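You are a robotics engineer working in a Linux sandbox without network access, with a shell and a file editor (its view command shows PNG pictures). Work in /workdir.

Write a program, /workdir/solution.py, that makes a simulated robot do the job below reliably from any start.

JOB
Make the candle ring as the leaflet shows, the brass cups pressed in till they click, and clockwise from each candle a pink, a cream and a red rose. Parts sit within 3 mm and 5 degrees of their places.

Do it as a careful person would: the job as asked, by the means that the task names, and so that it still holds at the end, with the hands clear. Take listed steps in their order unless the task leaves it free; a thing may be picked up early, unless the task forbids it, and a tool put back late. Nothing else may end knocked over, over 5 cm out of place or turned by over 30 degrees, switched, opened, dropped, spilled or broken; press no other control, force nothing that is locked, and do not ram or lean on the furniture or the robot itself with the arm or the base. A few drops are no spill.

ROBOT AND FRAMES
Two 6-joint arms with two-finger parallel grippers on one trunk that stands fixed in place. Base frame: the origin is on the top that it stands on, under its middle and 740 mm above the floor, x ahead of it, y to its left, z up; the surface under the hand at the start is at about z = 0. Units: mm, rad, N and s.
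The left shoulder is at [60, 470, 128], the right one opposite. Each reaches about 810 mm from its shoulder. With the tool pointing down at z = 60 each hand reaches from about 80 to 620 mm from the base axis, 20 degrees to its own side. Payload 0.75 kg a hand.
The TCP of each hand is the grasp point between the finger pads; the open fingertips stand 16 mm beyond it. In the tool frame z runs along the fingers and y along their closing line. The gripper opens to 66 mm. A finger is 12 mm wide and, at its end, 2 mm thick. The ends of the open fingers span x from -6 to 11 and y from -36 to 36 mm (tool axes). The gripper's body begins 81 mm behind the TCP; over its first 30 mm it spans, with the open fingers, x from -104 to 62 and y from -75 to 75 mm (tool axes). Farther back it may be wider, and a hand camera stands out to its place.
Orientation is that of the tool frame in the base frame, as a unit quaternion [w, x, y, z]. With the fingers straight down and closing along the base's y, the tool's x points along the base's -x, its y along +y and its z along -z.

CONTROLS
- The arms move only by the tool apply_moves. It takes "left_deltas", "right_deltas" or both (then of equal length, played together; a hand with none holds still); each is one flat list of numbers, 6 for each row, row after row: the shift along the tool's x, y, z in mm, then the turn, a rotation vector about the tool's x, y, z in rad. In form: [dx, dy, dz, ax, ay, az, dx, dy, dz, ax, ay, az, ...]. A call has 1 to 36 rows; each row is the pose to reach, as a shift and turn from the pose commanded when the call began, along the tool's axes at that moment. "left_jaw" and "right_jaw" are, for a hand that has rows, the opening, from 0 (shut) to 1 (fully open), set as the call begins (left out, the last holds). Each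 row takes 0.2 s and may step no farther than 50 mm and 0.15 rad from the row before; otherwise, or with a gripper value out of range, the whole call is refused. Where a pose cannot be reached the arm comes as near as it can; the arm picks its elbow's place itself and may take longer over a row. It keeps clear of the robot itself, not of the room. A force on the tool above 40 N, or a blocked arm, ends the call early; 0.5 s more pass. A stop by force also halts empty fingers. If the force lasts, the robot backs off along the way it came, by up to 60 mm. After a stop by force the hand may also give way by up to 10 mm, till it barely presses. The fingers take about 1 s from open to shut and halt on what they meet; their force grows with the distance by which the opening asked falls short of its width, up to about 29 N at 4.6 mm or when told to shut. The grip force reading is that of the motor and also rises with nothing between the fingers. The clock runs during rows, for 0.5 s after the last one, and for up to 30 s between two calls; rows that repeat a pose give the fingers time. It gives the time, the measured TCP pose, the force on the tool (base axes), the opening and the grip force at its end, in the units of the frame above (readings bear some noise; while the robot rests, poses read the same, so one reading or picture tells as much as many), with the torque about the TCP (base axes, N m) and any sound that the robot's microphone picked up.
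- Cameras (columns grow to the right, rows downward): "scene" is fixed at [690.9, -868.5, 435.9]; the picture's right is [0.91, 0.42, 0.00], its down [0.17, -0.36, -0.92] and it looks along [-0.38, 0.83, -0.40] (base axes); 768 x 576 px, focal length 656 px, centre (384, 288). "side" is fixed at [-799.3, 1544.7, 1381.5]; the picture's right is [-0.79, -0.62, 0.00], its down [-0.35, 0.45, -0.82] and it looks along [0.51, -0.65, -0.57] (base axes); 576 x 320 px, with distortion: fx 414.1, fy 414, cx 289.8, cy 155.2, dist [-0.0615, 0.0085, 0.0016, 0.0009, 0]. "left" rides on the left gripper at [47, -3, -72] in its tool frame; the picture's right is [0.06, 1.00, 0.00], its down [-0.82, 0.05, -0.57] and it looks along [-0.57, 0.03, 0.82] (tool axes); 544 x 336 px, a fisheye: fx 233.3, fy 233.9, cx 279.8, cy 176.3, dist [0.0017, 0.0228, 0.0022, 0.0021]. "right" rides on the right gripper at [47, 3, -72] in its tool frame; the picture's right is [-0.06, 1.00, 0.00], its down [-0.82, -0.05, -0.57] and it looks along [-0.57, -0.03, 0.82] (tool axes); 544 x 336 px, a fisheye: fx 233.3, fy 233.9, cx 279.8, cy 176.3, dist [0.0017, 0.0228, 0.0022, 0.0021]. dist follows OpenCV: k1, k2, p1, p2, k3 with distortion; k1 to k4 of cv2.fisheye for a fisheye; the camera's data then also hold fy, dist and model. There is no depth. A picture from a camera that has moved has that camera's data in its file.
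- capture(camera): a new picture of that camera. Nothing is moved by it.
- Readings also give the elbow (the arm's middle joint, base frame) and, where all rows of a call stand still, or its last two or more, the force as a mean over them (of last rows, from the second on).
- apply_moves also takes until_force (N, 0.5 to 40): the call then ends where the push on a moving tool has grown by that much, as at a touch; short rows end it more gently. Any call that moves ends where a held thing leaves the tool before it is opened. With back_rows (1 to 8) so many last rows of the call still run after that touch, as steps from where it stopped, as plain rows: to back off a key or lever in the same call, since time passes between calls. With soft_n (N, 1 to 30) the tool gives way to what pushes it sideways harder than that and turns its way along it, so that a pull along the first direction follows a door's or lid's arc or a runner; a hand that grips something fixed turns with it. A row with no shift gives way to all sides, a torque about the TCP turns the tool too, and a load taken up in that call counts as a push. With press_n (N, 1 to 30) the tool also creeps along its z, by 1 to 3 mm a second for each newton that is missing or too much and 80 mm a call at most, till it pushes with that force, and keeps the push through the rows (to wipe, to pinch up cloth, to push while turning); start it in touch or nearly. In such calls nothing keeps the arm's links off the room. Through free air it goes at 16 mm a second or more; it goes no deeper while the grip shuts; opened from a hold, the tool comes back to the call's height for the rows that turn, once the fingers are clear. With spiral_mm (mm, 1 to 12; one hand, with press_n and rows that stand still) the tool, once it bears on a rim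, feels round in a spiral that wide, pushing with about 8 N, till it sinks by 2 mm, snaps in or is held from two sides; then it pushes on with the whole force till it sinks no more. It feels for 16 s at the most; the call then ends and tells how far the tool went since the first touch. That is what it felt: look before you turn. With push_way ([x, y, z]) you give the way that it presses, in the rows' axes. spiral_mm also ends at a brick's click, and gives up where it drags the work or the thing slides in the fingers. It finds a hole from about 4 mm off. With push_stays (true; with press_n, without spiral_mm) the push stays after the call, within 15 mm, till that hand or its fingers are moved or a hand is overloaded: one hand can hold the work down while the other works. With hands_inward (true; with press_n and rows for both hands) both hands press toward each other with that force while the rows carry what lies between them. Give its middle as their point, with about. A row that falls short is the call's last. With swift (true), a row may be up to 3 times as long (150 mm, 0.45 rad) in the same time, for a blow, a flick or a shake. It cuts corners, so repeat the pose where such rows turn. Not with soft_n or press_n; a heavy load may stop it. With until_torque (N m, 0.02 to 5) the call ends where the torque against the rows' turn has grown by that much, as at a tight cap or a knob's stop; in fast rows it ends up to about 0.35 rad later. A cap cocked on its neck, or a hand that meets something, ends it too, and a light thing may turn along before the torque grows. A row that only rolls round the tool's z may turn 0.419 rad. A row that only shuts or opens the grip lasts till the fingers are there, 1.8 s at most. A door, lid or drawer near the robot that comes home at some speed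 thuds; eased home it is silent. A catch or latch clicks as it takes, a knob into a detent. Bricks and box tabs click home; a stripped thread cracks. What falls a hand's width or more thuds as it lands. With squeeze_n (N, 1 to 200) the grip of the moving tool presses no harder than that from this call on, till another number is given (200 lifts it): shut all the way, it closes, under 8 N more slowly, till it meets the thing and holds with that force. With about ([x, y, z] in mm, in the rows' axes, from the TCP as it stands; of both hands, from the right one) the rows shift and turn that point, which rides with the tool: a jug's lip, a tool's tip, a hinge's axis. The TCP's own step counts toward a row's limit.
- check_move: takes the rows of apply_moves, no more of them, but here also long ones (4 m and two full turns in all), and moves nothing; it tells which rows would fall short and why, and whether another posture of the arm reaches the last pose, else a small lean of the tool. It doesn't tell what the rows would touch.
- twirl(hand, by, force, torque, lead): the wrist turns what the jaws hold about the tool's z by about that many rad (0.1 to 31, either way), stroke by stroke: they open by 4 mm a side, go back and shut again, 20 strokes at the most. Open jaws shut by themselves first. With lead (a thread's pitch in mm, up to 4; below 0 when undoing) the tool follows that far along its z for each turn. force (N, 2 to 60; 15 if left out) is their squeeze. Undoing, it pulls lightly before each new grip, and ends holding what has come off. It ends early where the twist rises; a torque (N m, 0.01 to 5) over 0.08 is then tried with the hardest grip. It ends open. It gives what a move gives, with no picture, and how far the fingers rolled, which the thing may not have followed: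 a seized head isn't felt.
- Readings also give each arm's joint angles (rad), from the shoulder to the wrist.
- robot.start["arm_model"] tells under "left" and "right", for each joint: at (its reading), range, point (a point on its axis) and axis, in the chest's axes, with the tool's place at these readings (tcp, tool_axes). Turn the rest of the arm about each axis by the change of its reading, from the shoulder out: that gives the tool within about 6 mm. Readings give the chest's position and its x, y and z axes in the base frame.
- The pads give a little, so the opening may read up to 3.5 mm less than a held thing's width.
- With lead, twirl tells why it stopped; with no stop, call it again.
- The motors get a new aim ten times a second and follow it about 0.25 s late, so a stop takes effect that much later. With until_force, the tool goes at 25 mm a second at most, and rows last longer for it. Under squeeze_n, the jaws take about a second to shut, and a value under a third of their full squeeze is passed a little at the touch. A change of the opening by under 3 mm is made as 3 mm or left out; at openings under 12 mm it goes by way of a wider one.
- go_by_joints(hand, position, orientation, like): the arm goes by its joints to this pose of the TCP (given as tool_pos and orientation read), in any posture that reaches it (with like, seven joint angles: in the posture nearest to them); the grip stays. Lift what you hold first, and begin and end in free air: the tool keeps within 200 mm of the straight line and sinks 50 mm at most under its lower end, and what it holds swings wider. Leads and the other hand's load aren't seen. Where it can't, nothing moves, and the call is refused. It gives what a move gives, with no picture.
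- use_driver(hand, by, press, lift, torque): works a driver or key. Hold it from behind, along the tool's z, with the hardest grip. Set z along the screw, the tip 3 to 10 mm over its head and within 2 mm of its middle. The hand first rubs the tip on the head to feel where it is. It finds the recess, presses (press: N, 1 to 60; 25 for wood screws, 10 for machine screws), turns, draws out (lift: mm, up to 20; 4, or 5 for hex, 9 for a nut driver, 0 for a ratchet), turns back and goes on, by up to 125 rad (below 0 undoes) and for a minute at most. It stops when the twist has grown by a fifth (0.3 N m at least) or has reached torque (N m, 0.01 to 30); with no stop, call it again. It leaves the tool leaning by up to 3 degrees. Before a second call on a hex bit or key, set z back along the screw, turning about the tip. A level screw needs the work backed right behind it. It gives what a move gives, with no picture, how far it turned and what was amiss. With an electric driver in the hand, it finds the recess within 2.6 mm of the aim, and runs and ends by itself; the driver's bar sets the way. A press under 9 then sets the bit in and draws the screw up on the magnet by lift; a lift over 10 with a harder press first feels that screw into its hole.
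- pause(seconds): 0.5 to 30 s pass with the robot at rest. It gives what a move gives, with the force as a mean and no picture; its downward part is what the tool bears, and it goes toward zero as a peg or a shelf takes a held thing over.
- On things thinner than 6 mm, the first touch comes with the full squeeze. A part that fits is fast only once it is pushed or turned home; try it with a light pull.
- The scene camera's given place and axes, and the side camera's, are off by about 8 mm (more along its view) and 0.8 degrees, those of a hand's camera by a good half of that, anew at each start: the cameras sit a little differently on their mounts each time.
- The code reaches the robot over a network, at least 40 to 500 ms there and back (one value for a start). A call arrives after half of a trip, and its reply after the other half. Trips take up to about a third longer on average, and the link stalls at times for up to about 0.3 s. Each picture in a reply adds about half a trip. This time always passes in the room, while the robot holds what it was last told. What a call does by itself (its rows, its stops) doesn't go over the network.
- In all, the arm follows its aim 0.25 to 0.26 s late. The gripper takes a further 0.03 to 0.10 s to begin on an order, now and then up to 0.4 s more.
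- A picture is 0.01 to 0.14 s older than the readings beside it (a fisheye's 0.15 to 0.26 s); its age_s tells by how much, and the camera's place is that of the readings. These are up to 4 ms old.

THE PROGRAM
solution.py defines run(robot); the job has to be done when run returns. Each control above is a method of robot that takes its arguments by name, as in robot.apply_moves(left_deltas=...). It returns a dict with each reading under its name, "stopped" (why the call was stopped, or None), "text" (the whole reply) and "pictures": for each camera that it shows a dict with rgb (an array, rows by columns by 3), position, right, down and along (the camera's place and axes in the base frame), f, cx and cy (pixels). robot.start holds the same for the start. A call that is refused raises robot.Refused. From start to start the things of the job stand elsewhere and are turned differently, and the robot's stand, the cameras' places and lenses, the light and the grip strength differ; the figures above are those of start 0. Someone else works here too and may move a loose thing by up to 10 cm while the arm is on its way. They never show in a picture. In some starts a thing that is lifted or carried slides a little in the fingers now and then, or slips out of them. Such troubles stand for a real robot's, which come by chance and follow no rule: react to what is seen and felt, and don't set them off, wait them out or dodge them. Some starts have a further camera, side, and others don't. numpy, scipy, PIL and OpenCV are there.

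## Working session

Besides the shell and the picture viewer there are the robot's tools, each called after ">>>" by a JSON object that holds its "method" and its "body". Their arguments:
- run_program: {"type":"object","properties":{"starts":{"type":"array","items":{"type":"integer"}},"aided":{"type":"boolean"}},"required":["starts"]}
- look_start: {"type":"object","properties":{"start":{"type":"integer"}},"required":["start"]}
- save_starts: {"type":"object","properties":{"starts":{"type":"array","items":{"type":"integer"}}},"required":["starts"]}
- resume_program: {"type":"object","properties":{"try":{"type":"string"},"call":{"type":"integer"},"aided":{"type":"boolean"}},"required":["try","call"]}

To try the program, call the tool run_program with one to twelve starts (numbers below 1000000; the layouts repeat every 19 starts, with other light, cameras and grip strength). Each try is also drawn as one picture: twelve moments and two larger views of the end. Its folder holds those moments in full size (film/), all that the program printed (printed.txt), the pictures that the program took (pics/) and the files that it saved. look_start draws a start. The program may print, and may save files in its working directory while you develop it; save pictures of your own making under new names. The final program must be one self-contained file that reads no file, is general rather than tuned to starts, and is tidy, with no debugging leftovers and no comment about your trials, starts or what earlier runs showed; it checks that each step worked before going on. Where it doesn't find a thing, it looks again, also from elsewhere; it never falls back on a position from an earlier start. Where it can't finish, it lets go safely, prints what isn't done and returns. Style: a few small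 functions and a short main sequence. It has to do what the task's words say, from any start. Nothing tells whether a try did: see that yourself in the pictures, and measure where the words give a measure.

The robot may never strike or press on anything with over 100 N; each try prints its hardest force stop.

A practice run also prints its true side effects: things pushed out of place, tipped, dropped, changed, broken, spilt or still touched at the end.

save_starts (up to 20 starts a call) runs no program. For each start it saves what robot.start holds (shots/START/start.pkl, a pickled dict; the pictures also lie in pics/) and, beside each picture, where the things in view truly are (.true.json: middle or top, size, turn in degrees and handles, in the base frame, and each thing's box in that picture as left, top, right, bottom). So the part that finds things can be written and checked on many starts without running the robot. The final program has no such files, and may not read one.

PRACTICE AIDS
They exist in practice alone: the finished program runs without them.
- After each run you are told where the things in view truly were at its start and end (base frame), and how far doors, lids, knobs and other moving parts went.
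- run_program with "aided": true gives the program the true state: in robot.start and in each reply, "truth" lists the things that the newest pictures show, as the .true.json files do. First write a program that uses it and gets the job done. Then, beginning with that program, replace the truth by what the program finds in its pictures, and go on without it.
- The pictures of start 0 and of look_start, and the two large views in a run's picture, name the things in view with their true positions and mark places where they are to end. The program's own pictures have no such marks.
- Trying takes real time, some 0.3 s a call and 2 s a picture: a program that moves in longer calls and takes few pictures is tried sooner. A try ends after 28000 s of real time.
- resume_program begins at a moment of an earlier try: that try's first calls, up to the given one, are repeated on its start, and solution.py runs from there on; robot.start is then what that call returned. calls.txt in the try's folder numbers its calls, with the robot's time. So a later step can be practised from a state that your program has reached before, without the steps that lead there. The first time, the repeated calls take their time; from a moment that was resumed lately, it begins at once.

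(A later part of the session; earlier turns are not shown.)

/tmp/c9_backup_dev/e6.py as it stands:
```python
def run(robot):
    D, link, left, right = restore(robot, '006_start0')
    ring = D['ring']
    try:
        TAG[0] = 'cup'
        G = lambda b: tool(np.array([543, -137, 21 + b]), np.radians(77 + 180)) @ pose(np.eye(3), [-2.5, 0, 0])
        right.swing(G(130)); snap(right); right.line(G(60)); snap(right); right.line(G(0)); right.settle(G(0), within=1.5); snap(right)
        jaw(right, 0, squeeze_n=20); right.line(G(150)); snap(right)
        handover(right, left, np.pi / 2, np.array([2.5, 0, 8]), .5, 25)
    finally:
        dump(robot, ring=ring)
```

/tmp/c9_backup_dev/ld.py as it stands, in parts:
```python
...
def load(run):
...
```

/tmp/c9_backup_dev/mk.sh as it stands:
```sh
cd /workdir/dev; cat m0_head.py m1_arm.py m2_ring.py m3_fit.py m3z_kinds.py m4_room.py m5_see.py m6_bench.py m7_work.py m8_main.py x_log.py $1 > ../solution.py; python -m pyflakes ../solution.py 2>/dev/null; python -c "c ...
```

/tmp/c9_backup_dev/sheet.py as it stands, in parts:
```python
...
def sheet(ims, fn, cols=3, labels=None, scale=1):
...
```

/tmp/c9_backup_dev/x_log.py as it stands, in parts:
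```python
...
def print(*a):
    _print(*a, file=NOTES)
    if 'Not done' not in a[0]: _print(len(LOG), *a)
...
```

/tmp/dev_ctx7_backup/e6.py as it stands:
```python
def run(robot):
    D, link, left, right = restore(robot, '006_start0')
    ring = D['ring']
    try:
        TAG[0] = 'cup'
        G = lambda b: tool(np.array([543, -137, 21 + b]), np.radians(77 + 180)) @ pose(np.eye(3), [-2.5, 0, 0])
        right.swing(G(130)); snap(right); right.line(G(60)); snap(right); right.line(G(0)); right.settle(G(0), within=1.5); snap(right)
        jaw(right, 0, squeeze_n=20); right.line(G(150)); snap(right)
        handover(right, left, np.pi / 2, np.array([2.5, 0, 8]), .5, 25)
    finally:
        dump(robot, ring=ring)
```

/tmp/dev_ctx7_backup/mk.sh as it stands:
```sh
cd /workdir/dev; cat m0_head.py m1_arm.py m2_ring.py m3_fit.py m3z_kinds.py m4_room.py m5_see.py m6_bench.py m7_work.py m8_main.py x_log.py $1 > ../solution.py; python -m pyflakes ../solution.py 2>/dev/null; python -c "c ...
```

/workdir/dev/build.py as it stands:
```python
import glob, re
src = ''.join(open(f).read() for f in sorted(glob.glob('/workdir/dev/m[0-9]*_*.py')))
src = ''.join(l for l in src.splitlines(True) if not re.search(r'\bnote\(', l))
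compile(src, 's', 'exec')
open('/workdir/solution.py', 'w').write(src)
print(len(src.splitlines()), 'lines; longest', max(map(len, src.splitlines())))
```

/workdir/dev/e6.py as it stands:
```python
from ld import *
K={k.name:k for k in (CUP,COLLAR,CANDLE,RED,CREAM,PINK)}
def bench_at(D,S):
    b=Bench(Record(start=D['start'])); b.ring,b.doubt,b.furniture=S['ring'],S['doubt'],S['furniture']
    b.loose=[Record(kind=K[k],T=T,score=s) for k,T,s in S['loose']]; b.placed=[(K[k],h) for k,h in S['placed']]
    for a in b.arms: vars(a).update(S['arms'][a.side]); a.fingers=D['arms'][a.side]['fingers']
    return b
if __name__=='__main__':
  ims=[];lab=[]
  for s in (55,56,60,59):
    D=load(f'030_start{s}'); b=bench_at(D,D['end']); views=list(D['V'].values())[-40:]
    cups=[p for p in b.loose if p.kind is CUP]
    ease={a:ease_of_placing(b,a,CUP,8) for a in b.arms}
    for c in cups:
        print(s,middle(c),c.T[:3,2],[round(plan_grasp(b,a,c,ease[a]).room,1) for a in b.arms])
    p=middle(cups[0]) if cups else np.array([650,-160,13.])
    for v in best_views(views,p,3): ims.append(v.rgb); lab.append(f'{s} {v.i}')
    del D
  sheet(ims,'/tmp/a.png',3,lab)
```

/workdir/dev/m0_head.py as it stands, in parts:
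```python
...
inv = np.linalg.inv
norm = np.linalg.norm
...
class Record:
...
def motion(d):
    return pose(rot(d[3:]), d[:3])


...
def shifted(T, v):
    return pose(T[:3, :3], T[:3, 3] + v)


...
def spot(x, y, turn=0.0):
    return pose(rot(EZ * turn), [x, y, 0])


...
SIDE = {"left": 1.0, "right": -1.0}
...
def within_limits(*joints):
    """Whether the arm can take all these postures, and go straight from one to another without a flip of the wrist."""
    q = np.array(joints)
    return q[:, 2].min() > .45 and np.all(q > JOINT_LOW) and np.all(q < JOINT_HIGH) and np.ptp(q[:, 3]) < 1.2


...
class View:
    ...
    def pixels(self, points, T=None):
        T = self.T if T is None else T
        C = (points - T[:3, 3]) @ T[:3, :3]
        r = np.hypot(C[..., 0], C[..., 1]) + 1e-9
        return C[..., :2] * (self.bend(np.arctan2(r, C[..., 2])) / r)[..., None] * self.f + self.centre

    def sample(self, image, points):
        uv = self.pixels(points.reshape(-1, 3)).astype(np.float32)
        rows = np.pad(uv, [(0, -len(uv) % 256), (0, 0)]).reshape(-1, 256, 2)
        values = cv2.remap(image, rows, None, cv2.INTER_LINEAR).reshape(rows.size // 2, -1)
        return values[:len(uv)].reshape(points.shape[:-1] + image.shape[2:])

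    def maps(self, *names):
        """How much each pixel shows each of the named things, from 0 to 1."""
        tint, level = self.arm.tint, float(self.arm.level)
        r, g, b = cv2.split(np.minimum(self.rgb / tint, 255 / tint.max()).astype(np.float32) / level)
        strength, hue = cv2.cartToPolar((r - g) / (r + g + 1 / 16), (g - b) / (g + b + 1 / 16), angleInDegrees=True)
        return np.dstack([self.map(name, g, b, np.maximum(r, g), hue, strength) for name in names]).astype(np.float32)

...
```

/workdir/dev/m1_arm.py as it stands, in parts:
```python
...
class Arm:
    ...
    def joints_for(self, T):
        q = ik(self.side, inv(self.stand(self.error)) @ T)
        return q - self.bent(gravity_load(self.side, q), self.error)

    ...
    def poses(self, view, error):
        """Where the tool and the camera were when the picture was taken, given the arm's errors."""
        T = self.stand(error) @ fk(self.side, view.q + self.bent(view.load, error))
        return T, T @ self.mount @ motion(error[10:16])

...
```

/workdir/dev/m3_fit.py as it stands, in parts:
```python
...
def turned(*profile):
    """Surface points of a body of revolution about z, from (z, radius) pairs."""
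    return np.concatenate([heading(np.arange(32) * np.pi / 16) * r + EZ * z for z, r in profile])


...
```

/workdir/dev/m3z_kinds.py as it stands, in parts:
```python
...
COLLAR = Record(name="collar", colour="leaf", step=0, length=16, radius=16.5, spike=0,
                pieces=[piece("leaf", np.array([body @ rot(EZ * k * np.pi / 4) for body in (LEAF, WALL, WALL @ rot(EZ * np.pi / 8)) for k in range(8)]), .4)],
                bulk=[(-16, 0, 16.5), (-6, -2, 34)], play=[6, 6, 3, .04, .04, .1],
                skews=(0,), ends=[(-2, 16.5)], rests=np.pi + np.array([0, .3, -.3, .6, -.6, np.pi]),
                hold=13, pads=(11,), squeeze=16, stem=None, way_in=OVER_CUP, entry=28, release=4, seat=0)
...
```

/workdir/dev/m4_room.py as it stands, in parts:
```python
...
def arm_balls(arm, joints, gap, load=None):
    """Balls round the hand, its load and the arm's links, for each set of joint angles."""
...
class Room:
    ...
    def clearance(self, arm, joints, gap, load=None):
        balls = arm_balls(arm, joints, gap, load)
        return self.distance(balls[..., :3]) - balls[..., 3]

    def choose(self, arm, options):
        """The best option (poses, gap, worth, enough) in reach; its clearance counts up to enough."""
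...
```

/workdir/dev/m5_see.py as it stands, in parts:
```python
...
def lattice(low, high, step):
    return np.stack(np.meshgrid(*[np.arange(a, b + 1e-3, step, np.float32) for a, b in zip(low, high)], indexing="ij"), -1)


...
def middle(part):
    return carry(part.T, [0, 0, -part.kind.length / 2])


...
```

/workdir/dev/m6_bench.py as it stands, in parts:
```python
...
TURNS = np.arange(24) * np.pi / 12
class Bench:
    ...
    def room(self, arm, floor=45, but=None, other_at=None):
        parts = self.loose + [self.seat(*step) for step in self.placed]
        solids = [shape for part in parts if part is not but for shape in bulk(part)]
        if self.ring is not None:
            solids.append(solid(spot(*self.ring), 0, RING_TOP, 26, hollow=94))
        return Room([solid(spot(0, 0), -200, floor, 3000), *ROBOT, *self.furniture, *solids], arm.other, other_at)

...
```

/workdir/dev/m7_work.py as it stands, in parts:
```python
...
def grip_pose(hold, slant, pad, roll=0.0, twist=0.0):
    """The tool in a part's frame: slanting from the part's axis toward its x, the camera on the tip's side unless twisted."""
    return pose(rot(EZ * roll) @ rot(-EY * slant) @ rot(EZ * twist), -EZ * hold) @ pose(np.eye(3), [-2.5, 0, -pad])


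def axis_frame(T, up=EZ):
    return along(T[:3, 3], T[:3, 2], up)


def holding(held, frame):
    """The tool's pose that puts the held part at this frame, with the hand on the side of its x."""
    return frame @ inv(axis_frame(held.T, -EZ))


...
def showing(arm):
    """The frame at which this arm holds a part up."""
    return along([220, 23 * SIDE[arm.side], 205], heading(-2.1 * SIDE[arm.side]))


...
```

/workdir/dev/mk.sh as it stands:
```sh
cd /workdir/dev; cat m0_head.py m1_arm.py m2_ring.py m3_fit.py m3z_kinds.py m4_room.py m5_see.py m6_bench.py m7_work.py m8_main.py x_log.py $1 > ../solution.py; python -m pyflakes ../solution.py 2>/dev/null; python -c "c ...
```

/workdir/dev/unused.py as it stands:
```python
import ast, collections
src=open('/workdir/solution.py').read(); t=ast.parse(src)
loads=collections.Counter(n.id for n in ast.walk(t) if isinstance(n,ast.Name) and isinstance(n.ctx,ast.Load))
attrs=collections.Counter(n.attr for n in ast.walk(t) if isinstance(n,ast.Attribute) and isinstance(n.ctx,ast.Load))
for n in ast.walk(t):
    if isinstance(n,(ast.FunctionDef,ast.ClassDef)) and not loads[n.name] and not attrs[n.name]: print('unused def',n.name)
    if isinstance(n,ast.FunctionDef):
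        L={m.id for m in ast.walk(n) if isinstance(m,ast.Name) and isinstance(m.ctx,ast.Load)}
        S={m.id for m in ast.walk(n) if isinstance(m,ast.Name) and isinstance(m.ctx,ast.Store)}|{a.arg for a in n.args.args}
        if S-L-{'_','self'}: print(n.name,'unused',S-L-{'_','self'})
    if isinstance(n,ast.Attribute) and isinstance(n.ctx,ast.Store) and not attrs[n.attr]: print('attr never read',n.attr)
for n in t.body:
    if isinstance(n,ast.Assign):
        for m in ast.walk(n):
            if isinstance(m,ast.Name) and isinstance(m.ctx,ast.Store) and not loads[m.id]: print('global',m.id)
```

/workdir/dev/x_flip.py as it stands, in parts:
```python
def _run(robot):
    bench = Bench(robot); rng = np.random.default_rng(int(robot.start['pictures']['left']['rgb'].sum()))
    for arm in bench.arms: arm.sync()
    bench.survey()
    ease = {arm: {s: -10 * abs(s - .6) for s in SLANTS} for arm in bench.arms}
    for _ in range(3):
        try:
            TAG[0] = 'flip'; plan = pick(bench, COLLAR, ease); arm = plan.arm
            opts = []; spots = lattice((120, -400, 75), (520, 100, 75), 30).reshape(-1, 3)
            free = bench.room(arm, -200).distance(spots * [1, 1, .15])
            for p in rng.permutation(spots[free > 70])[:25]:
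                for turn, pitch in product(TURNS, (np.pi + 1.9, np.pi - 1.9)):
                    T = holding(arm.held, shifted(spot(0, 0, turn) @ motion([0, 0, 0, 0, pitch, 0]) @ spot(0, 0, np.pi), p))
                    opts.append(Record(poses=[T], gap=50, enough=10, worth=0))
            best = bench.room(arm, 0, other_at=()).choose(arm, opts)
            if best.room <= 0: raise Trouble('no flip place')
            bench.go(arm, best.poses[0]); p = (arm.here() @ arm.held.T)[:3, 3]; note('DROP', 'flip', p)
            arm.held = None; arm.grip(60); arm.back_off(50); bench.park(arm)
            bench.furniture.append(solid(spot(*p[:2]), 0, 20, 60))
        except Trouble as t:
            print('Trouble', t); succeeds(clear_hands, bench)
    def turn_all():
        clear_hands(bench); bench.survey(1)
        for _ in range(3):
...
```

```bash
cd /workdir/dev; cat > e16.py <<'E'
from e6 import *
import ld; ld.note=lambda *a:None
D=load('032_start57'); b=bench_at(D,D['end'])
for a in b.arms: a.other=b.arms[1-b.arms.index(a)]
for arm in b.arms:
    arm.held=Record(kind=COLLAR,T=inv(grip_pose(13,.6,11)))
    for z in (75,100,130,160):
      for pit in (1.75,2.0,2.3):
        opts=[]
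        for p in lattice((120,-300,z),(420,100,z),60).reshape(-1,3):
            for turn,pitch in product(TURNS,(np.pi+pit,np.pi-pit)):
                T=holding(arm.held, shifted(spot(0, 0, turn) @ motion([0, 0, 0, 0, pitch, 0]) @ spot(0, 0, np.pi), p))
                opts.append(Record(poses=[T], gap=50, enough=10, worth=0))
        best=b.room(arm,0).choose(arm,opts); print(arm.side,z,pit,round(best.room,1), best.poses[0][:3,2:].T.ravel() if best.room>0 else '')
    for slant,flip in product((1.95,2.3,2.55),(0,1)):
        arm.held=Record(kind=COLLAR,T=inv(grip_pose(-2,slant,11,0,np.pi*flip)))
        T=holding(arm.held, showing(arm.other) @ spot(0, 0, SIDE[arm.side] * np.pi / 2)); P=T@arm.held.T
        G=axis_frame(P)@grip_pose(13,.6,11); q,q2=arm.joints_for(T),arm.other.joints_for(G)
        A,B=arm_balls(arm,[q],32)[0],arm_balls(arm.other,[q2],54)[0]; d=cdist(A[:,:3],B[:,:3])-A[:,3:]-B[:,3]
        print('  ',slant,flip,within_limits(q),q,within_limits(q2),'%.1f'%d.min(), '%.0f'%b.room(arm).clearance(arm,[q],32).min())
    arm.held=None
E
python e16.py
```

```text
left 75 1.75 7.2 [ -0.    -0.91  -0.41 240.   -36.15  74.89]
left 75 2.0 -32.5 
left 75 2.3 -73.2 
left 100 1.75 10 [  -0.46   -0.79   -0.41  131.93 -219.34   99.89]
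left 100 2.0 -7.5 
left 100 2.3 -48.2 
left 130 1.75 10 [  -0.     -0.91   -0.41  120.   -276.15  129.89]
left 130 2.0 10 [  -0.     -0.99   -0.17  120.   -276.91  124.  ]
left 130 2.3 -18.2 
left 160 1.75 10 [  -0.     -0.91   -0.41  120.   -276.15  159.89]
left 160 2.0 10 [  -0.26   -0.95   -0.17  125.98 -277.7   154.  ]
left 160 2.3 10 [  -0.5    -0.86    0.13  130.14 -162.44  147.44]
   1.95 0 True [ 0.83  0.47  1.68  1.68  1.45 -0.63] True 9.9 65
   1.95 1 True [0.83 0.45 1.7  1.68 1.45 2.5 ] True 9.9 66
   2.3 0 True [ 0.89  0.29  1.99  1.99  1.16 -0.84] True 17.9 75
   2.3 1 True [0.9  0.28 2.   2.   1.16 2.3 ] True 17.9 76
   2.55 0 True [ 0.99  0.19  2.14  2.34  0.97 -1.06] True 22.6 78
   2.55 1 True [1.01 0.18 2.15 2.36 0.97 2.07] True 22.6 78
right 75 1.75 7.2 [ -0.46   0.79  -0.41 131.93  39.34  74.89]
right 75 2.0 -32.5 
right 75 2.3 -73.2 
right 100 1.75 10 [   0.91   -0.     -0.41   96.15 -300.     99.89]
right 100 2.0 -7.5 
right 100 2.3 -48.2 
right 130 1.75 10 [   0.91   -0.     -0.41   96.15 -300.    129.89]
right 130 2.0 10 [   0.99   -0.     -0.17   96.91 -300.    124.  ]
right 130 2.3 -18.2 
right 160 1.75 10 [   0.91   -0.     -0.41   96.15 -300.    159.89]
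right 160 2.0 10 [   0.99   -0.     -0.17   96.91 -300.    154.  ]
right 160 2.3 10 [   0.99   -0.      0.13   99.72 -300.    147.44]
   1.95 0 True [ 0.85  0.46  1.7   1.68  1.42 -0.62] True 9.9 66
   1.95 1 True [0.85 0.44 1.72 1.68 1.42 2.51] True 9.9 66
   2.3 0 True [ 0.91  0.28  2.    2.    1.13 -0.83] True 17.9 76
   2.3 1 True [0.92 0.27 2.01 2.01 1.12 2.3 ] True 17.9 77
   2.55 0 True [ 1.02  0.18  2.15  2.35  0.94 -1.06] True 22.6 78
   2.55 1 True [1.03 0.17 2.16 2.37 0.93 2.07] True 22.6 78
```

```bash
cd /workdir/dev; sed -i 's/(120, -400, 75), (520, 100, 75)/(120, -400, 112), (520, 100, 112)/; s/np.pi + 1.9, np.pi - 1.9/np.pi + 2.0, np.pi - 2.0/; s/spots \* \[1, 1, .15\]/spots * [1, 1, .1]/; s/best.room <= 0/best.room <= 0/' x_flip.py; grep -n "112\|2.0" x_flip.py; sed -i 's/, 112)/, 116)/g' x_flip.py; sh mk.sh x_flip.py
```

```text
10:            opts = []; spots = lattice((120, -400, 112), (520, 100, 112), 30).reshape(-1, 3)
11:            free = bench.room(arm, -200).distance(spots * [1, 1, .1])
13:                for turn, pitch in product(TURNS, (np.pi + 2.0, np.pi - 2.0)):
```

>>> {"method": "run_program", "body": {"starts": [57,59,60,61,62,68]}}

```text
start 57: the program ran to its end; ended at 590 s after 306 calls; force stops 0; side effects: none; picture: runs/033_start57/film.png
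truly, at the start (base frame, mm): moss ring middle [355.0, -5.0, 18.0], turned -90.0 degrees; leaf collar middle [138.0, -146.0, 8.0], turned -147.0 degrees; candle middle [405.0, -202.0, 61.0], turned -93.0 degrees; leaf collar middle [180.0, -266.0, 8.0], turned 177.0 degrees; candle middle [401.0, -270.0, 61.0], turned -93.0 degrees; leaf collar middle [368.0, -453.0, 8.0], turned 136.0 degrees; candle middle [397.0, -338.0, 61.0], turned -93.0 degrees; rose head middle [151.0, 22.0, 22.0], turned -173.0 degrees; rose head middle [382.0, 452.0, 21.0], turned 74.0 degrees; rose head middle [430.0, 193.0, 47.0], turned -39.0 degrees; rose head middle [103.0, 130.0, 22.0], turned -104.0 degrees; rose head middle [352.0, 474.0, 21.0], turned -66.0 degrees; rose head middle [337.0, 338.0, 47.0], turned -95.0 degrees; rose head middle [449.0, 353.0, 22.0], turned 35.0 degrees; rose head middle [334.0, 192.0, 47.0], turned 47.0 degrees; rose head middle [131.0, 273.0, 22.0], turned 78.0 degrees
truly, at the end (base frame, mm): moss ring middle [355.0, -5.0, 18.0], turned -90.0 degrees; leaf collar middle [183.0, -43.0, 8.0], turned -53.0 degrees; candle middle [405.0, -208.0, 61.0], turned -96.0 degrees; leaf collar middle [549.0, -185.0, 8.0], turned 48.0 degrees; candle middle [398.0, -275.0, 61.0], turned -96.0 degrees; leaf collar middle [537.0, -353.0, 8.0], turned -77.0 degrees; candle middle [391.0, -343.0, 61.0], turned -99.0 degrees; rose head middle [151.0, 22.0, 22.0], turned -173.0 degrees; rose head middle [382.0, 452.0, 21.0], turned 74.0 degrees; rose head middle [430.0, 193.0, 47.0], turned -39.0 degrees; rose head middle [103.0, 130.0, 22.0], turned -104.0 degrees; rose head middle [352.0, 474.0, 21.0], turned -66.0 degrees; rose head middle [337.0, 338.0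, 47.0], turned -95.0 degrees; rose head middle [449.0, 353.0, 22.0], turned 35.0 degrees; rose head middle [334.0, 192.0, 47.0], turned 47.0 degrees; rose head middle [131.0, 273.0, 22.0], turned 78.0 degrees
placed 0

start 59: the program ran to its end; ended at 554 s after 308 calls; force stops 0; side effects: none; picture: runs/033_start59/film.png
truly, at the start (base frame, mm): moss ring middle [390.0, 0.0, 18.0], turned -90.0 degrees; leaf collar middle [204.0, -202.0, 8.0], turned -104.0 degrees; candle middle [415.0, -217.0, 61.0], turned -88.0 degrees; leaf collar middle [202.0, -70.0, 8.0], turned -93.0 degrees; candle middle [417.0, -285.0, 61.0], turned -88.0 degrees; leaf collar middle [302.0, -442.0, 8.0], turned 175.0 degrees; candle middle [419.0, -353.0, 61.0], turned -88.0 degrees; rose head middle [100.0, 70.0, 22.0], turned -76.0 degrees; rose head middle [253.0, 376.0, 27.0], turned -148.0 degrees; rose head middle [494.0, 312.0, 22.0], turned -92.0 degrees; rose head middle [65.0, 241.0, 22.0], turned -70.0 degrees; rose head middle [485.0, 192.0, 22.0], turned 161.0 degrees; rose head middle [199.0, 325.0, 22.0], turned 176.0 degrees; rose head middle [480.0, 426.0, 22.0], turned 23.0 degrees; rose head middle [334.0, 192.0, 47.0], turned 47.0 degrees; rose head middle [370.0, 428.0, 22.0], turned 35.0 degrees
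truly, at the end (base frame, mm): moss ring middle [390.0, 0.0, 18.0], turned -90.0 degrees; leaf collar middle [132.0, 13.0, 8.0], turned 87.0 degrees; candle middle [415.0, -217.0, 61.0], turned -88.0 degrees; leaf collar middle [234.0, 108.0, 8.0], turned -169.0 degrees; candle middle [417.0, -285.0, 61.0], turned -88.0 degrees; leaf collar middle [287.0, -135.0, 8.0], turned -134.0 degrees; candle middle [419.0, -353.0, 61.0], turned -88.0 degrees; rose head middle [100.0, 70.0, 22.0], turned -76.0 degrees; rose head middle [253.0, 376.0, 27.0], turned -148.0 degrees; rose head middle [494.0, 312.0, 22.0], turned -92.0 degrees; rose head middle [65.0, 241.0, 22.0], turned -70.0 degrees; rose head middle [485.0, 192.0, 22.0], turned 161.0 degrees; rose head middle [199.0, 325.0, 22.0], turned 176.0 degrees; rose head middle [480.0, 426.0, 22.0], turned 23.0 degrees; rose head middle [334.0, 192.0, 47.0], turned 47.0 degrees; rose head middle [370.0, 428.0, 22.0], turned 35.0 degrees
placed 0

start 60: the program ran to its end; ended at 563 s after 296 calls; force stops 0; side effects: none; picture: runs/033_start60/film.png
truly, at the start (base frame, mm): moss ring middle [315.0, -49.0, 18.0], turned -92.0 degrees; leaf collar middle [100.0, -230.0, 8.0], turned -43.0 degrees; candle middle [379.0, -257.0, 61.0], turned -90.0 degrees; leaf collar middle [370.0, -507.0, 8.0], turned 151.0 degrees; candle middle [379.0, -325.0, 61.0], turned -90.0 degrees; leaf collar middle [225.0, -509.0, 8.0], turned -171.0 degrees; candle middle [379.0, -393.0, 61.0], turned -90.0 degrees; rose head middle [118.0, 85.0, 22.0], turned -145.0 degrees; rose head middle [212.0, 290.0, 47.0], turned -19.0 degrees; rose head middle [106.0, -93.0, 22.0], turned -177.0 degrees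; rose head middle [0.0, 156.0, 22.0], turned 154.0 degrees; rose head middle [111.0, 338.0, 22.0], turned 93.0 degrees; rose head middle [443.0, 144.0, 22.0], turned -5.0 degrees; rose head middle [410.0, 305.0, 26.0], turned 91.0 degrees; rose head middle [288.0, 395.0, 22.0], turned 151.0 degrees; rose head middle [210.0, 215.0, 47.0], turned 118.0 degrees
truly, at the end (base frame, mm): moss ring middle [315.0, -49.0, 18.0], turned -92.0 degrees; leaf collar middle [155.0, -244.0, 8.0], turned -39.0 degrees; candle middle [379.0, -257.0, 61.0], turned -90.0 degrees; leaf collar middle [493.0, -50.0, 8.0], turned -11.0 degrees; candle middle [379.0, -325.0, 61.0], turned -90.0 degrees; leaf collar middle [550.0, -333.0, 8.0], turned -155.0 degrees; candle middle [379.0, -393.0, 61.0], turned -90.0 degrees; rose head middle [118.0, 85.0, 22.0], turned -145.0 degrees; rose head middle [212.0, 290.0, 47.0], turned -19.0 degrees; rose head middle [106.0, -93.0, 22.0], turned -177.0 degrees; rose head middle [0.0, 156.0, 22.0], turned 154.0 degrees; rose head middle [111.0, 338.0, 22.0], turned 93.0 degrees; rose head middle [443.0, 144.0, 22.0], turned -5.0 degrees; rose head middle [410.0, 305.0, 26.0], turned 91.0 degrees; rose head middle [288.0, 395.0, 22.0], turned 151.0 degrees; rose head middle [210.0, 215.0, 47.0], turned 118.0 degrees
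133 Trouble a collar is not where it was
placed 0

start 61: the program ran to its end; ended at 906 s after 488 calls; force stops 0; side effects: none; picture: runs/033_start61/film.png
truly, at the start (base frame, mm): moss ring middle [355.0, -5.0, 18.0], turned -90.0 degrees; leaf collar middle [181.0, -195.0, 8.0], turned -90.0 degrees; candle middle [429.0, -207.0, 61.0], turned -90.0 degrees; leaf collar middle [309.0, -431.0, 8.0], turned 90.0 degrees; candle middle [429.0, -275.0, 61.0], turned -90.0 degrees; leaf collar middle [577.0, -308.0, 8.0], turned -100.0 degrees; candle middle [429.0, -343.0, 61.0], turned -90.0 degrees; rose head middle [315.0, 461.0, 22.0], turned -117.0 degrees; rose head middle [497.0, 332.0, 22.0], turned -84.0 degrees; rose head middle [495.0, 193.0, 22.0], turned -101.0 degrees; rose head middle [424.0, 462.0, 22.0], turned 132.0 degrees; rose head middle [476.0, 258.0, 22.0], turned 143.0 degrees; rose head middle [74.0, 265.0, 22.0], turned 13.0 degrees; rose head middle [154.0, 55.0, 22.0], turned 61.0 degrees; rose head middle [372.0, 159.0, 29.0], turned 21.0 degrees; rose head middle [205.0, 223.0, 25.0], turned -89.0 degrees
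truly, at the end (base frame, mm): moss ring middle [364.0, -2.0, 18.0], turned -91.0 degrees; leaf collar middle [152.0, 141.0, 8.0], turned -35.0 degrees; candle middle [429.0, -207.0, 61.0], turned -90.0 degrees; leaf collar middle [133.0, -58.0, 8.0], turned -89.0 degrees; candle middle [429.0, -275.0, 61.0], turned -90.0 degrees; leaf collar middle [298.0, -300.0, 8.0], turned 79.0 degrees; candle middle [429.0, -343.0, 61.0], turned -90.0 degrees; rose head middle [315.0, 461.0, 22.0], turned -117.0 degrees; rose head middle [497.0, 332.0, 22.0], turned -84.0 degrees; rose head middle [495.0, 193.0, 22.0], turned -101.0 degrees; rose head middle [424.0, 462.0, 22.0], turned 132.0 degrees; rose head middle [476.0, 258.0, 22.0], turned 143.0 degrees; rose head middle [74.0, 265.0, 22.0], turned 13.0 degrees; rose head middle [154.0, 55.0, 22.0], turned 61.0 degrees; rose head middle [374.0, 159.0, 31.0], turned 37.0 degrees; rose head middle [205.0, 223.0, 25.0], turned -89.0 degrees
175 Trouble no flip place
321 Trouble: the fingers missed a collar
placed 0

start 62: the program ran to its end; ended at 570 s after 306 calls; force stops 0; side effects: none; picture: runs/033_start62/film.png
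truly, at the start (base frame, mm): moss ring middle [369.0, -33.0, 18.0], turned -89.0 degrees; leaf collar middle [175.0, -14.0, 8.0], turned -94.0 degrees; candle middle [429.0, -207.0, 61.0], turned -90.0 degrees; leaf collar middle [160.0, -229.0, 8.0], turned -54.0 degrees; candle middle [429.0, -275.0, 61.0], turned -90.0 degrees; leaf collar middle [45.0, -306.0, 8.0], turned -72.0 degrees; candle middle [429.0, -343.0, 61.0], turned -90.0 degrees; rose head middle [337.0, 265.0, 47.0], turned -90.0 degrees; rose head middle [310.0, 447.0, 22.0], turned -129.0 degrees; rose head middle [401.0, 407.0, 22.0], turned 170.0 degrees; rose head middle [93.0, 119.0, 22.0], turned 72.0 degrees; rose head middle [192.0, 174.0, 22.0], turned -16.0 degrees; rose head middle [492.0, 392.0, 22.0], turned -162.0 degrees; rose head middle [446.0, 217.0, 27.0], turned 111.0 degrees; rose head middle [488.0, 153.0, 22.0], turned 20.0 degrees; rose head middle [119.0, 287.0, 22.0], turned 122.0 degrees
truly, at the end (base frame, mm): moss ring middle [369.0, -33.0, 18.0], turned -89.0 degrees; leaf collar middle [201.0, -147.0, 9.0], turned 132.0 degrees; candle middle [430.0, -208.0, 61.0], turned -89.0 degrees; leaf collar middle [179.0, -90.0, 8.0], turned 133.0 degrees; candle middle [431.0, -276.0, 61.0], turned -89.0 degrees; leaf collar middle [281.0, -356.0, 8.0], turned -3.0 degrees; candle middle [432.0, -344.0, 61.0], turned -89.0 degrees; rose head middle [337.0, 265.0, 47.0], turned -90.0 degrees; rose head middle [310.0, 447.0, 22.0], turned -129.0 degrees; rose head middle [401.0, 407.0, 22.0], turned 170.0 degrees; rose head middle [93.0, 119.0, 22.0], turned 72.0 degrees; rose head middle [192.0, 174.0, 22.0], turned -16.0 degrees; rose head middle [492.0, 392.0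, 22.0], turned -162.0 degrees; rose head middle [446.0, 217.0, 27.0], turned 111.0 degrees; rose head middle [488.0, 153.0, 22.0], turned 20.0 degrees; rose head middle [119.0, 287.0, 22.0], turned 122.0 degrees
placed 0

start 68: the program ran to its end; ended at 1302 s after 671 calls; force stops 0; side effects: none; picture: runs/033_start68/film.png
truly, at the start (base frame, mm): moss ring middle [355.0, -55.0, 18.0], turned -90.0 degrees; leaf collar middle [167.0, -171.0, 8.0], turned 101.0 degrees; candle middle [391.0, -275.0, 61.0], turned -107.0 degrees; leaf collar middle [415.0, -540.0, 8.0], turned -98.0 degrees; candle middle [370.0, -340.0, 61.0], turned -107.0 degrees; leaf collar middle [142.0, -332.0, 8.0], turned 155.0 degrees; candle middle [350.0, -405.0, 61.0], turned -107.0 degrees; rose head middle [495.0, 343.0, 22.0], turned 19.0 degrees; rose head middle [224.0, 290.0, 27.0], turned -74.0 degrees; rose head middle [459.0, 55.0, 15.0], turned 53.0 degrees; rose head middle [286.0, 407.0, 22.0], turned -127.0 degrees; rose head middle [461.0, 242.0, 22.0], turned 179.0 degrees; rose head middle [228.0, 110.0, 15.0], turned 31.0 degrees; rose head middle [394.0, 392.0, 22.0], turned -18.0 degrees; rose head middle [334.0, 142.0, 47.0], turned 47.0 degrees; rose head middle [120.0, 69.0, 22.0], turned 152.0 degrees
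truly, at the end (base frame, mm): moss ring middle [355.0, -55.0, 18.0], turned -90.0 degrees; leaf collar middle [140.0, -135.0, 8.0], turned -12.0 degrees; candle middle [391.0, -275.0, 61.0], turned -107.0 degrees; leaf collar middle [156.0, 191.0, 8.0], turned -110.0 degrees; candle middle [370.0, -340.0, 61.0], turned -107.0 degrees; leaf collar middle [152.0, -1.0, 8.0], turned 0.0 degrees; candle middle [350.0, -405.0, 61.0], turned -107.0 degrees; rose head middle [495.0, 343.0, 22.0], turned 19.0 degrees; rose head middle [224.0, 290.0, 27.0], turned -74.0 degrees; rose head middle [459.0, 55.0, 15.0], turned 53.0 degrees; rose head middle [286.0, 407.0, 22.0], turned -127.0 degrees; rose head middle [461.0, 242.0, 22.0], turned 179.0 degrees; rose head middle [228.0, 110.0, 15.0], turned 31.0 degrees; rose head middle [394.0, 392.0, 22.0], turned -18.0 degrees; rose head middle [334.0, 142.0, 47.0], turned 47.0 degrees; rose head middle [120.0, 69.0, 22.0], turned 152.0 degrees
312 Trouble: a collar is not where it was
492 Trouble: the fingers missed a collar
placed 0
```

```bash
cd /workdir/dev; for s in 57 59 60 61 62 68; do python pr.py 033_start$s | tail -n +3 | cut -c1-260; grep -a -E "grip|regrip| at |gap [0-9.]+$" ../runs/033_start$s/notes.txt | awk '$1>290' | cut -c1-200; echo; done
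```

```text
306 survey: 18 loose
306 end t=590 0 [356.1   -6.02  -0.  ]

308 survey: 18 loose
308 end t=554 0 [390.91  -0.48   0.01]

  !! Trouble a collar is not where it was pick r(224,-510,7) r9 s0.7 g33 T1 DROP(510,-371,116) pick r(370,-507,7) r9 s0.7 g33 DROP(510,-100,116)
296 survey: 18 loose
296 end t=563 0 [315.06 -49.06  -0.04]

  !! Trouble no flip place DOWN(151,141)
306 survey: 18 loose
306 turn 0: pick r(204,-43,6) r9 s0.6 STOP(the held thing left the tool; the commanded pose is now the ) g0
  !! Trouble: the fingers missed a collar RING8
446 survey: 18 loose
446 turn 0: pick r(211,-26,5) r9 s0.5 ~ g34
  !! [ 8.41 -0.03 14.82]] Hl34 DOWN(130,-60)
488 end t=906 0 [360.94  -1.67  -0.02]
319     at [-2.28  0.74 -1.45  0.   -0.02 -0.  ] room 9.0 gap 51
321     gap 0.0
462     at [-3.14  0.8  -2.03  0.01 -0.01  0.  ] room 9.0 gap 51
464     gap 33.5
466    grip [[-0.76 -0.   -0.65]
471     regrip [0.57] [1.43 1.15 1.03 0.   0.   0.  ]

306 survey: 18 loose
306 end t=570 0 [371.86 -31.09   0.03]

306 survey: 18 loose
306 turn 0: pick r(619,-205,6) r9 s0.0
  !! Trouble: a collar is not where it was
437 survey: 18 loose
437 turn 0: pick r(596,-106,6) r9 s0.6 g33
  !! [ 7.7   0.03 14.53]] ~ Hl33 DOWN(151,1)
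472 turn 0: pick r(431,-378,6) r9 s0.5 ~ STOP(the held thing left the tool; the commanded pose is now the ) g0
  !! Trouble: the fingers missed a collar
620 survey: 18 loose
620 turn 0: pick r(431,-360,6) r9 s0.5 ~ g33
  !! [ 8.42 -0.05 15.26]] STOP(the held thing left the tool; the commanded pose is now the ) Hl33 ~ DOWN(154,202)
671 end t=1302 0 [353.73 -47.99   0.02]
447     at [-2.59 -0.22 -1.69  0.   -0.02  0.  ] room 9.0 gap 51
449     gap 32.6
451    grip [[-0.75  0.   -0.66]
456     regrip [0.58] [ 2.25  1.29  0.97  0.04 -0.02 -0.  ]
489     at [-2.49 -1.63 -2.9   0.01 -0.    0.  ] room 9.0 gap 51
492     gap 0.0
639     at [-3.97 -1.68 -2.35  0.01 -0.02  0.  ] room 9.0 gap 51
641     gap 33.4
643    grip [[-0.76 -0.01 -0.65]
648     regrip [0.54] [ 0.91  2.19  1.37 -0.01 -0.03  0.  ]
```

```bash
cd /workdir/dev; cat > e17.py <<'E'
from e6 import *
ims=[];lab=[]
for s in (57,59,60,62):
    D=load(f'033_start{s}'); b=bench_at(D,D['end']); views=list(D['V'].values())[-40:]
    for p in [p for p in b.loose if p.kind is COLLAR]:
        c=middle(p); v=min([v for v in views if v.sample(v.maps('scene'),c+turned((0,30))).mean()>.9] or views,key=lambda v:norm(v.T[:3,3]-c)); u=v.pixels(c).astype(int)
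        ims.append(cv2.resize(cv2.getRectSubPix(v.rgb,(100,100),(float(u[0]),float(u[1]))),(260,260),interpolation=cv2.INTER_CUBIC)); lab.append(f'{s} {p.T[2,2]:.1f}')
    del D
D=load('033_start68')
for i in (456,648):
    v=min(D['V'].values(),key=lambda v:abs(v.i-i)); ims.append(cv2.resize(v.rgb[30:290,150:410],(260,260))); lab.append(f'68 {v.i}')
sheet(ims,'/tmp/a.png',6,lab)
E
python e17.py
```

```text
(no output)
```

View /tmp/a.png

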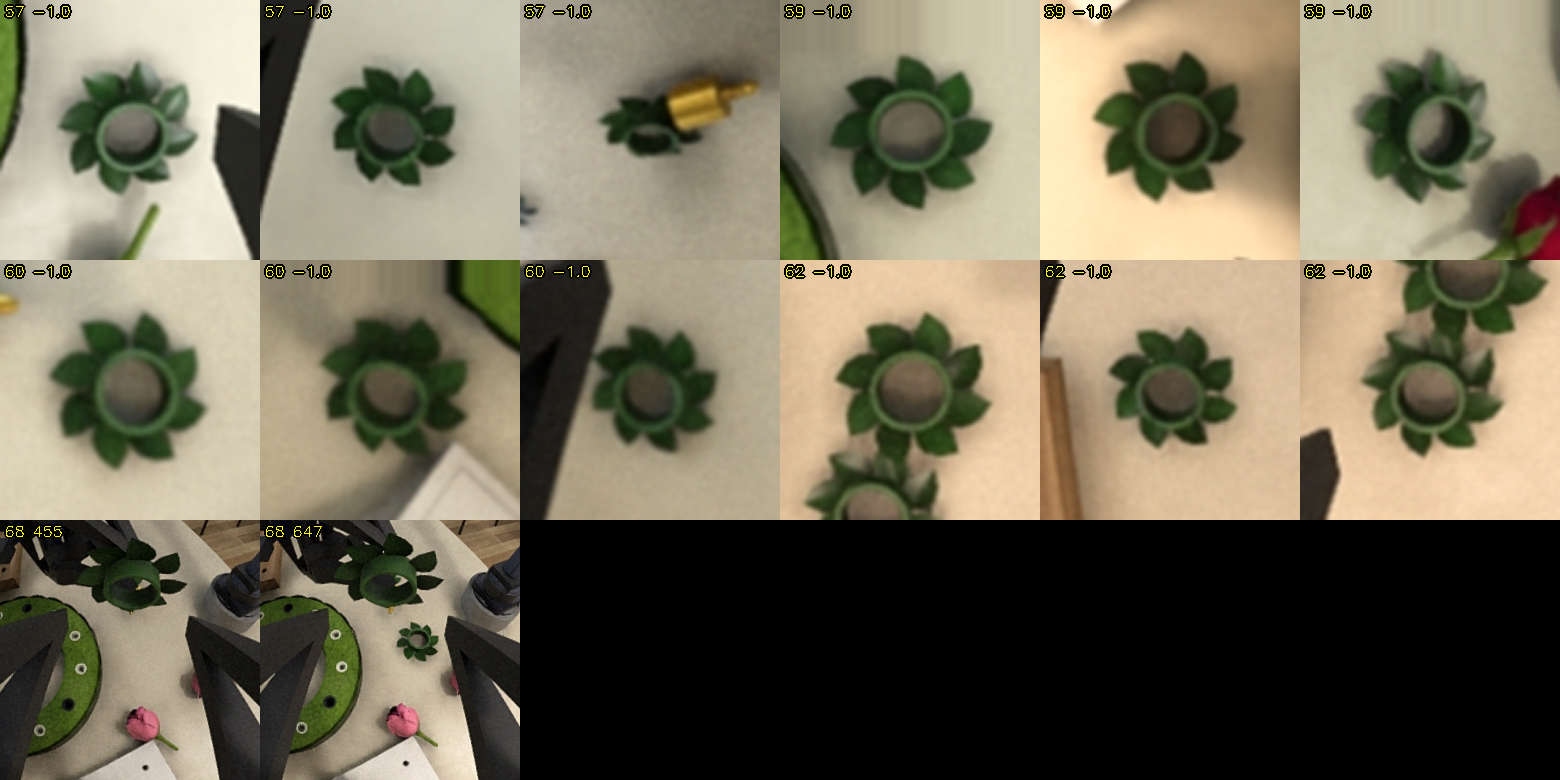

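```bash
cd /workdir/dev; python build.py; python unused.py; python -m pyflakes ../solution.py; grep -n "traceback\|open(\|note\|start[0-9]\|print(" ../solution.py; mkdir -p old/c11b; cp m*.py old/c11b/; cp ../solution.py old/solution_034.py; sed -n '/^def take_over/,/^def grip_suits/p' ../solution.py; cat fin.py
```

```text
1491 lines; longest 158
unused def run
unused def __init__
unused def __init__
unused def __init__
unused def __init__
unused def __init__
unused def __init__
1478:        print("Trouble:", trouble)
1491:        print(f"Not done: the {kind.name} in hole {hole}")
def take_over(bench, arm, part, slant, opening):
    """Grip a part at this slant that the other hand holds up by its lower end."""
    kind, grip = part.kind, grip_pose(part.kind.hold, slant, part.kind.pads[0])
    for _ in range(2):
        bench.go(arm, drawn_back(axis_frame(part.T) @ grip, 50), jaw=2 * kind.radius + 21)
        found = fit_part([arm.look()], kind, [part.T], [2, 2, 2, .06, .06, .01])
        part.T = found.T
        if hand_over(arm.other, arm, axis_frame(part.T) @ grip, part, kind.squeeze, kind.radius, opening):
            return
    raise Trouble(f"the grip on a {kind.name} could not be changed")


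def regrip(bench, arm, slant):
    """Change the grip to this slant, while the other hand holds the part by its lower end."""
    kind, other = arm.held.kind, arm.other
    arm.line(holding(arm.held, showing(arm)))
    part, radius = Record(kind=kind, T=axis_frame(arm.here() @ arm.held.T)), kind.bulk[-1][2]
    vise = part.T @ grip_pose(-kind.stem, 2.37, 7, -SIDE[arm.side] * np.pi / 2)
    bench.go(other, drawn_back(vise, 40), jaw=2 * radius + 16)
    if hand_over(arm, other, vise, part, 15, radius, 2 * kind.radius + 21):
        take_over(bench, arm, part, slant, 2 * radius + 24)


def turn_over(bench, arm):
    """Pass a collar that was taken up upside down to the other hand, and return that one."""
    bench.go(arm, holding(arm.held, showing(arm.other) @ spot(0, 0, SIDE[arm.side] * np.pi / 2)))
    take_over(bench, arm.other, Record(kind=COLLAR, T=arm.here() @ arm.held.T), .6, 56)
    return arm.other


def grip_suits(held):
# end state of runs: truth (if aided) and a top-down picture from the last overview
from ld import *
ims=[]
for run in sys.argv[1:]:
    D=pickle.load(open(f'/workdir/runs/{run}/log.pkl','rb')); last={}
    caps=[e for e in D['log'] if e['name']=='capture']
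    T=next((e['reply']['truth'] for e in caps[::-1] if len(e['reply'].get('truth') or [])>=16),None)
    if T:
        ring=[t for t in T if 'ring' in t['name']][0]; r=[*ring['centre'][:2],np.radians(ring['yaw']+90)]
        H=hole_at(r,np.arange(12))
        print(run,*['%s off %.1f tilt %d z %s |'%(n,max(norm(H[:,:2]-t['centre'][:2],axis=1).min() for t in T if t['name']==n),max(t['tilt'] for t in T if t['name']==n),sorted({t['centre'][2] for t in T if t['name']==n})) for n in ('leaf collar','rose head','candle')])
    files=sorted([f for f in glob.glob(f'/workdir/runs/{run}/pics/*.png') if '/000_' not in f],key=lambda f:int(os.path.basename(f).split('_')[0]))
    ring=D['end']['ring']; best=None
    for e,f in list(zip(caps,files))[-10:]:
        pic=dict(e['reply']['pictures'][e['args']['camera']]); pic['rgb']=cv2.imread(f)[...,::-1].copy(); v=View(pic)
        d=norm(v.T[:2,3]-ring[:2])-v.T[2,3]*.5
        if best is None or d<best[0]: best=d,v
    v=best[1]; im=v.sample(v.rgb,grid(ring,160,1,65)); im=np.ascontiguousarray(im); cv2.putText(im,run,(3,14),0,.5,(255,0,0),1); ims.append(im)
while len(ims)%4: ims.append(ims[0]*0)
cv2.imwrite('/tmp/fin.png',np.vstack([np.hstack(ims[k:k+4]) for k in range(0,len(ims),4)])[...,::-1])
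python3.13: No module named pyflakes
```

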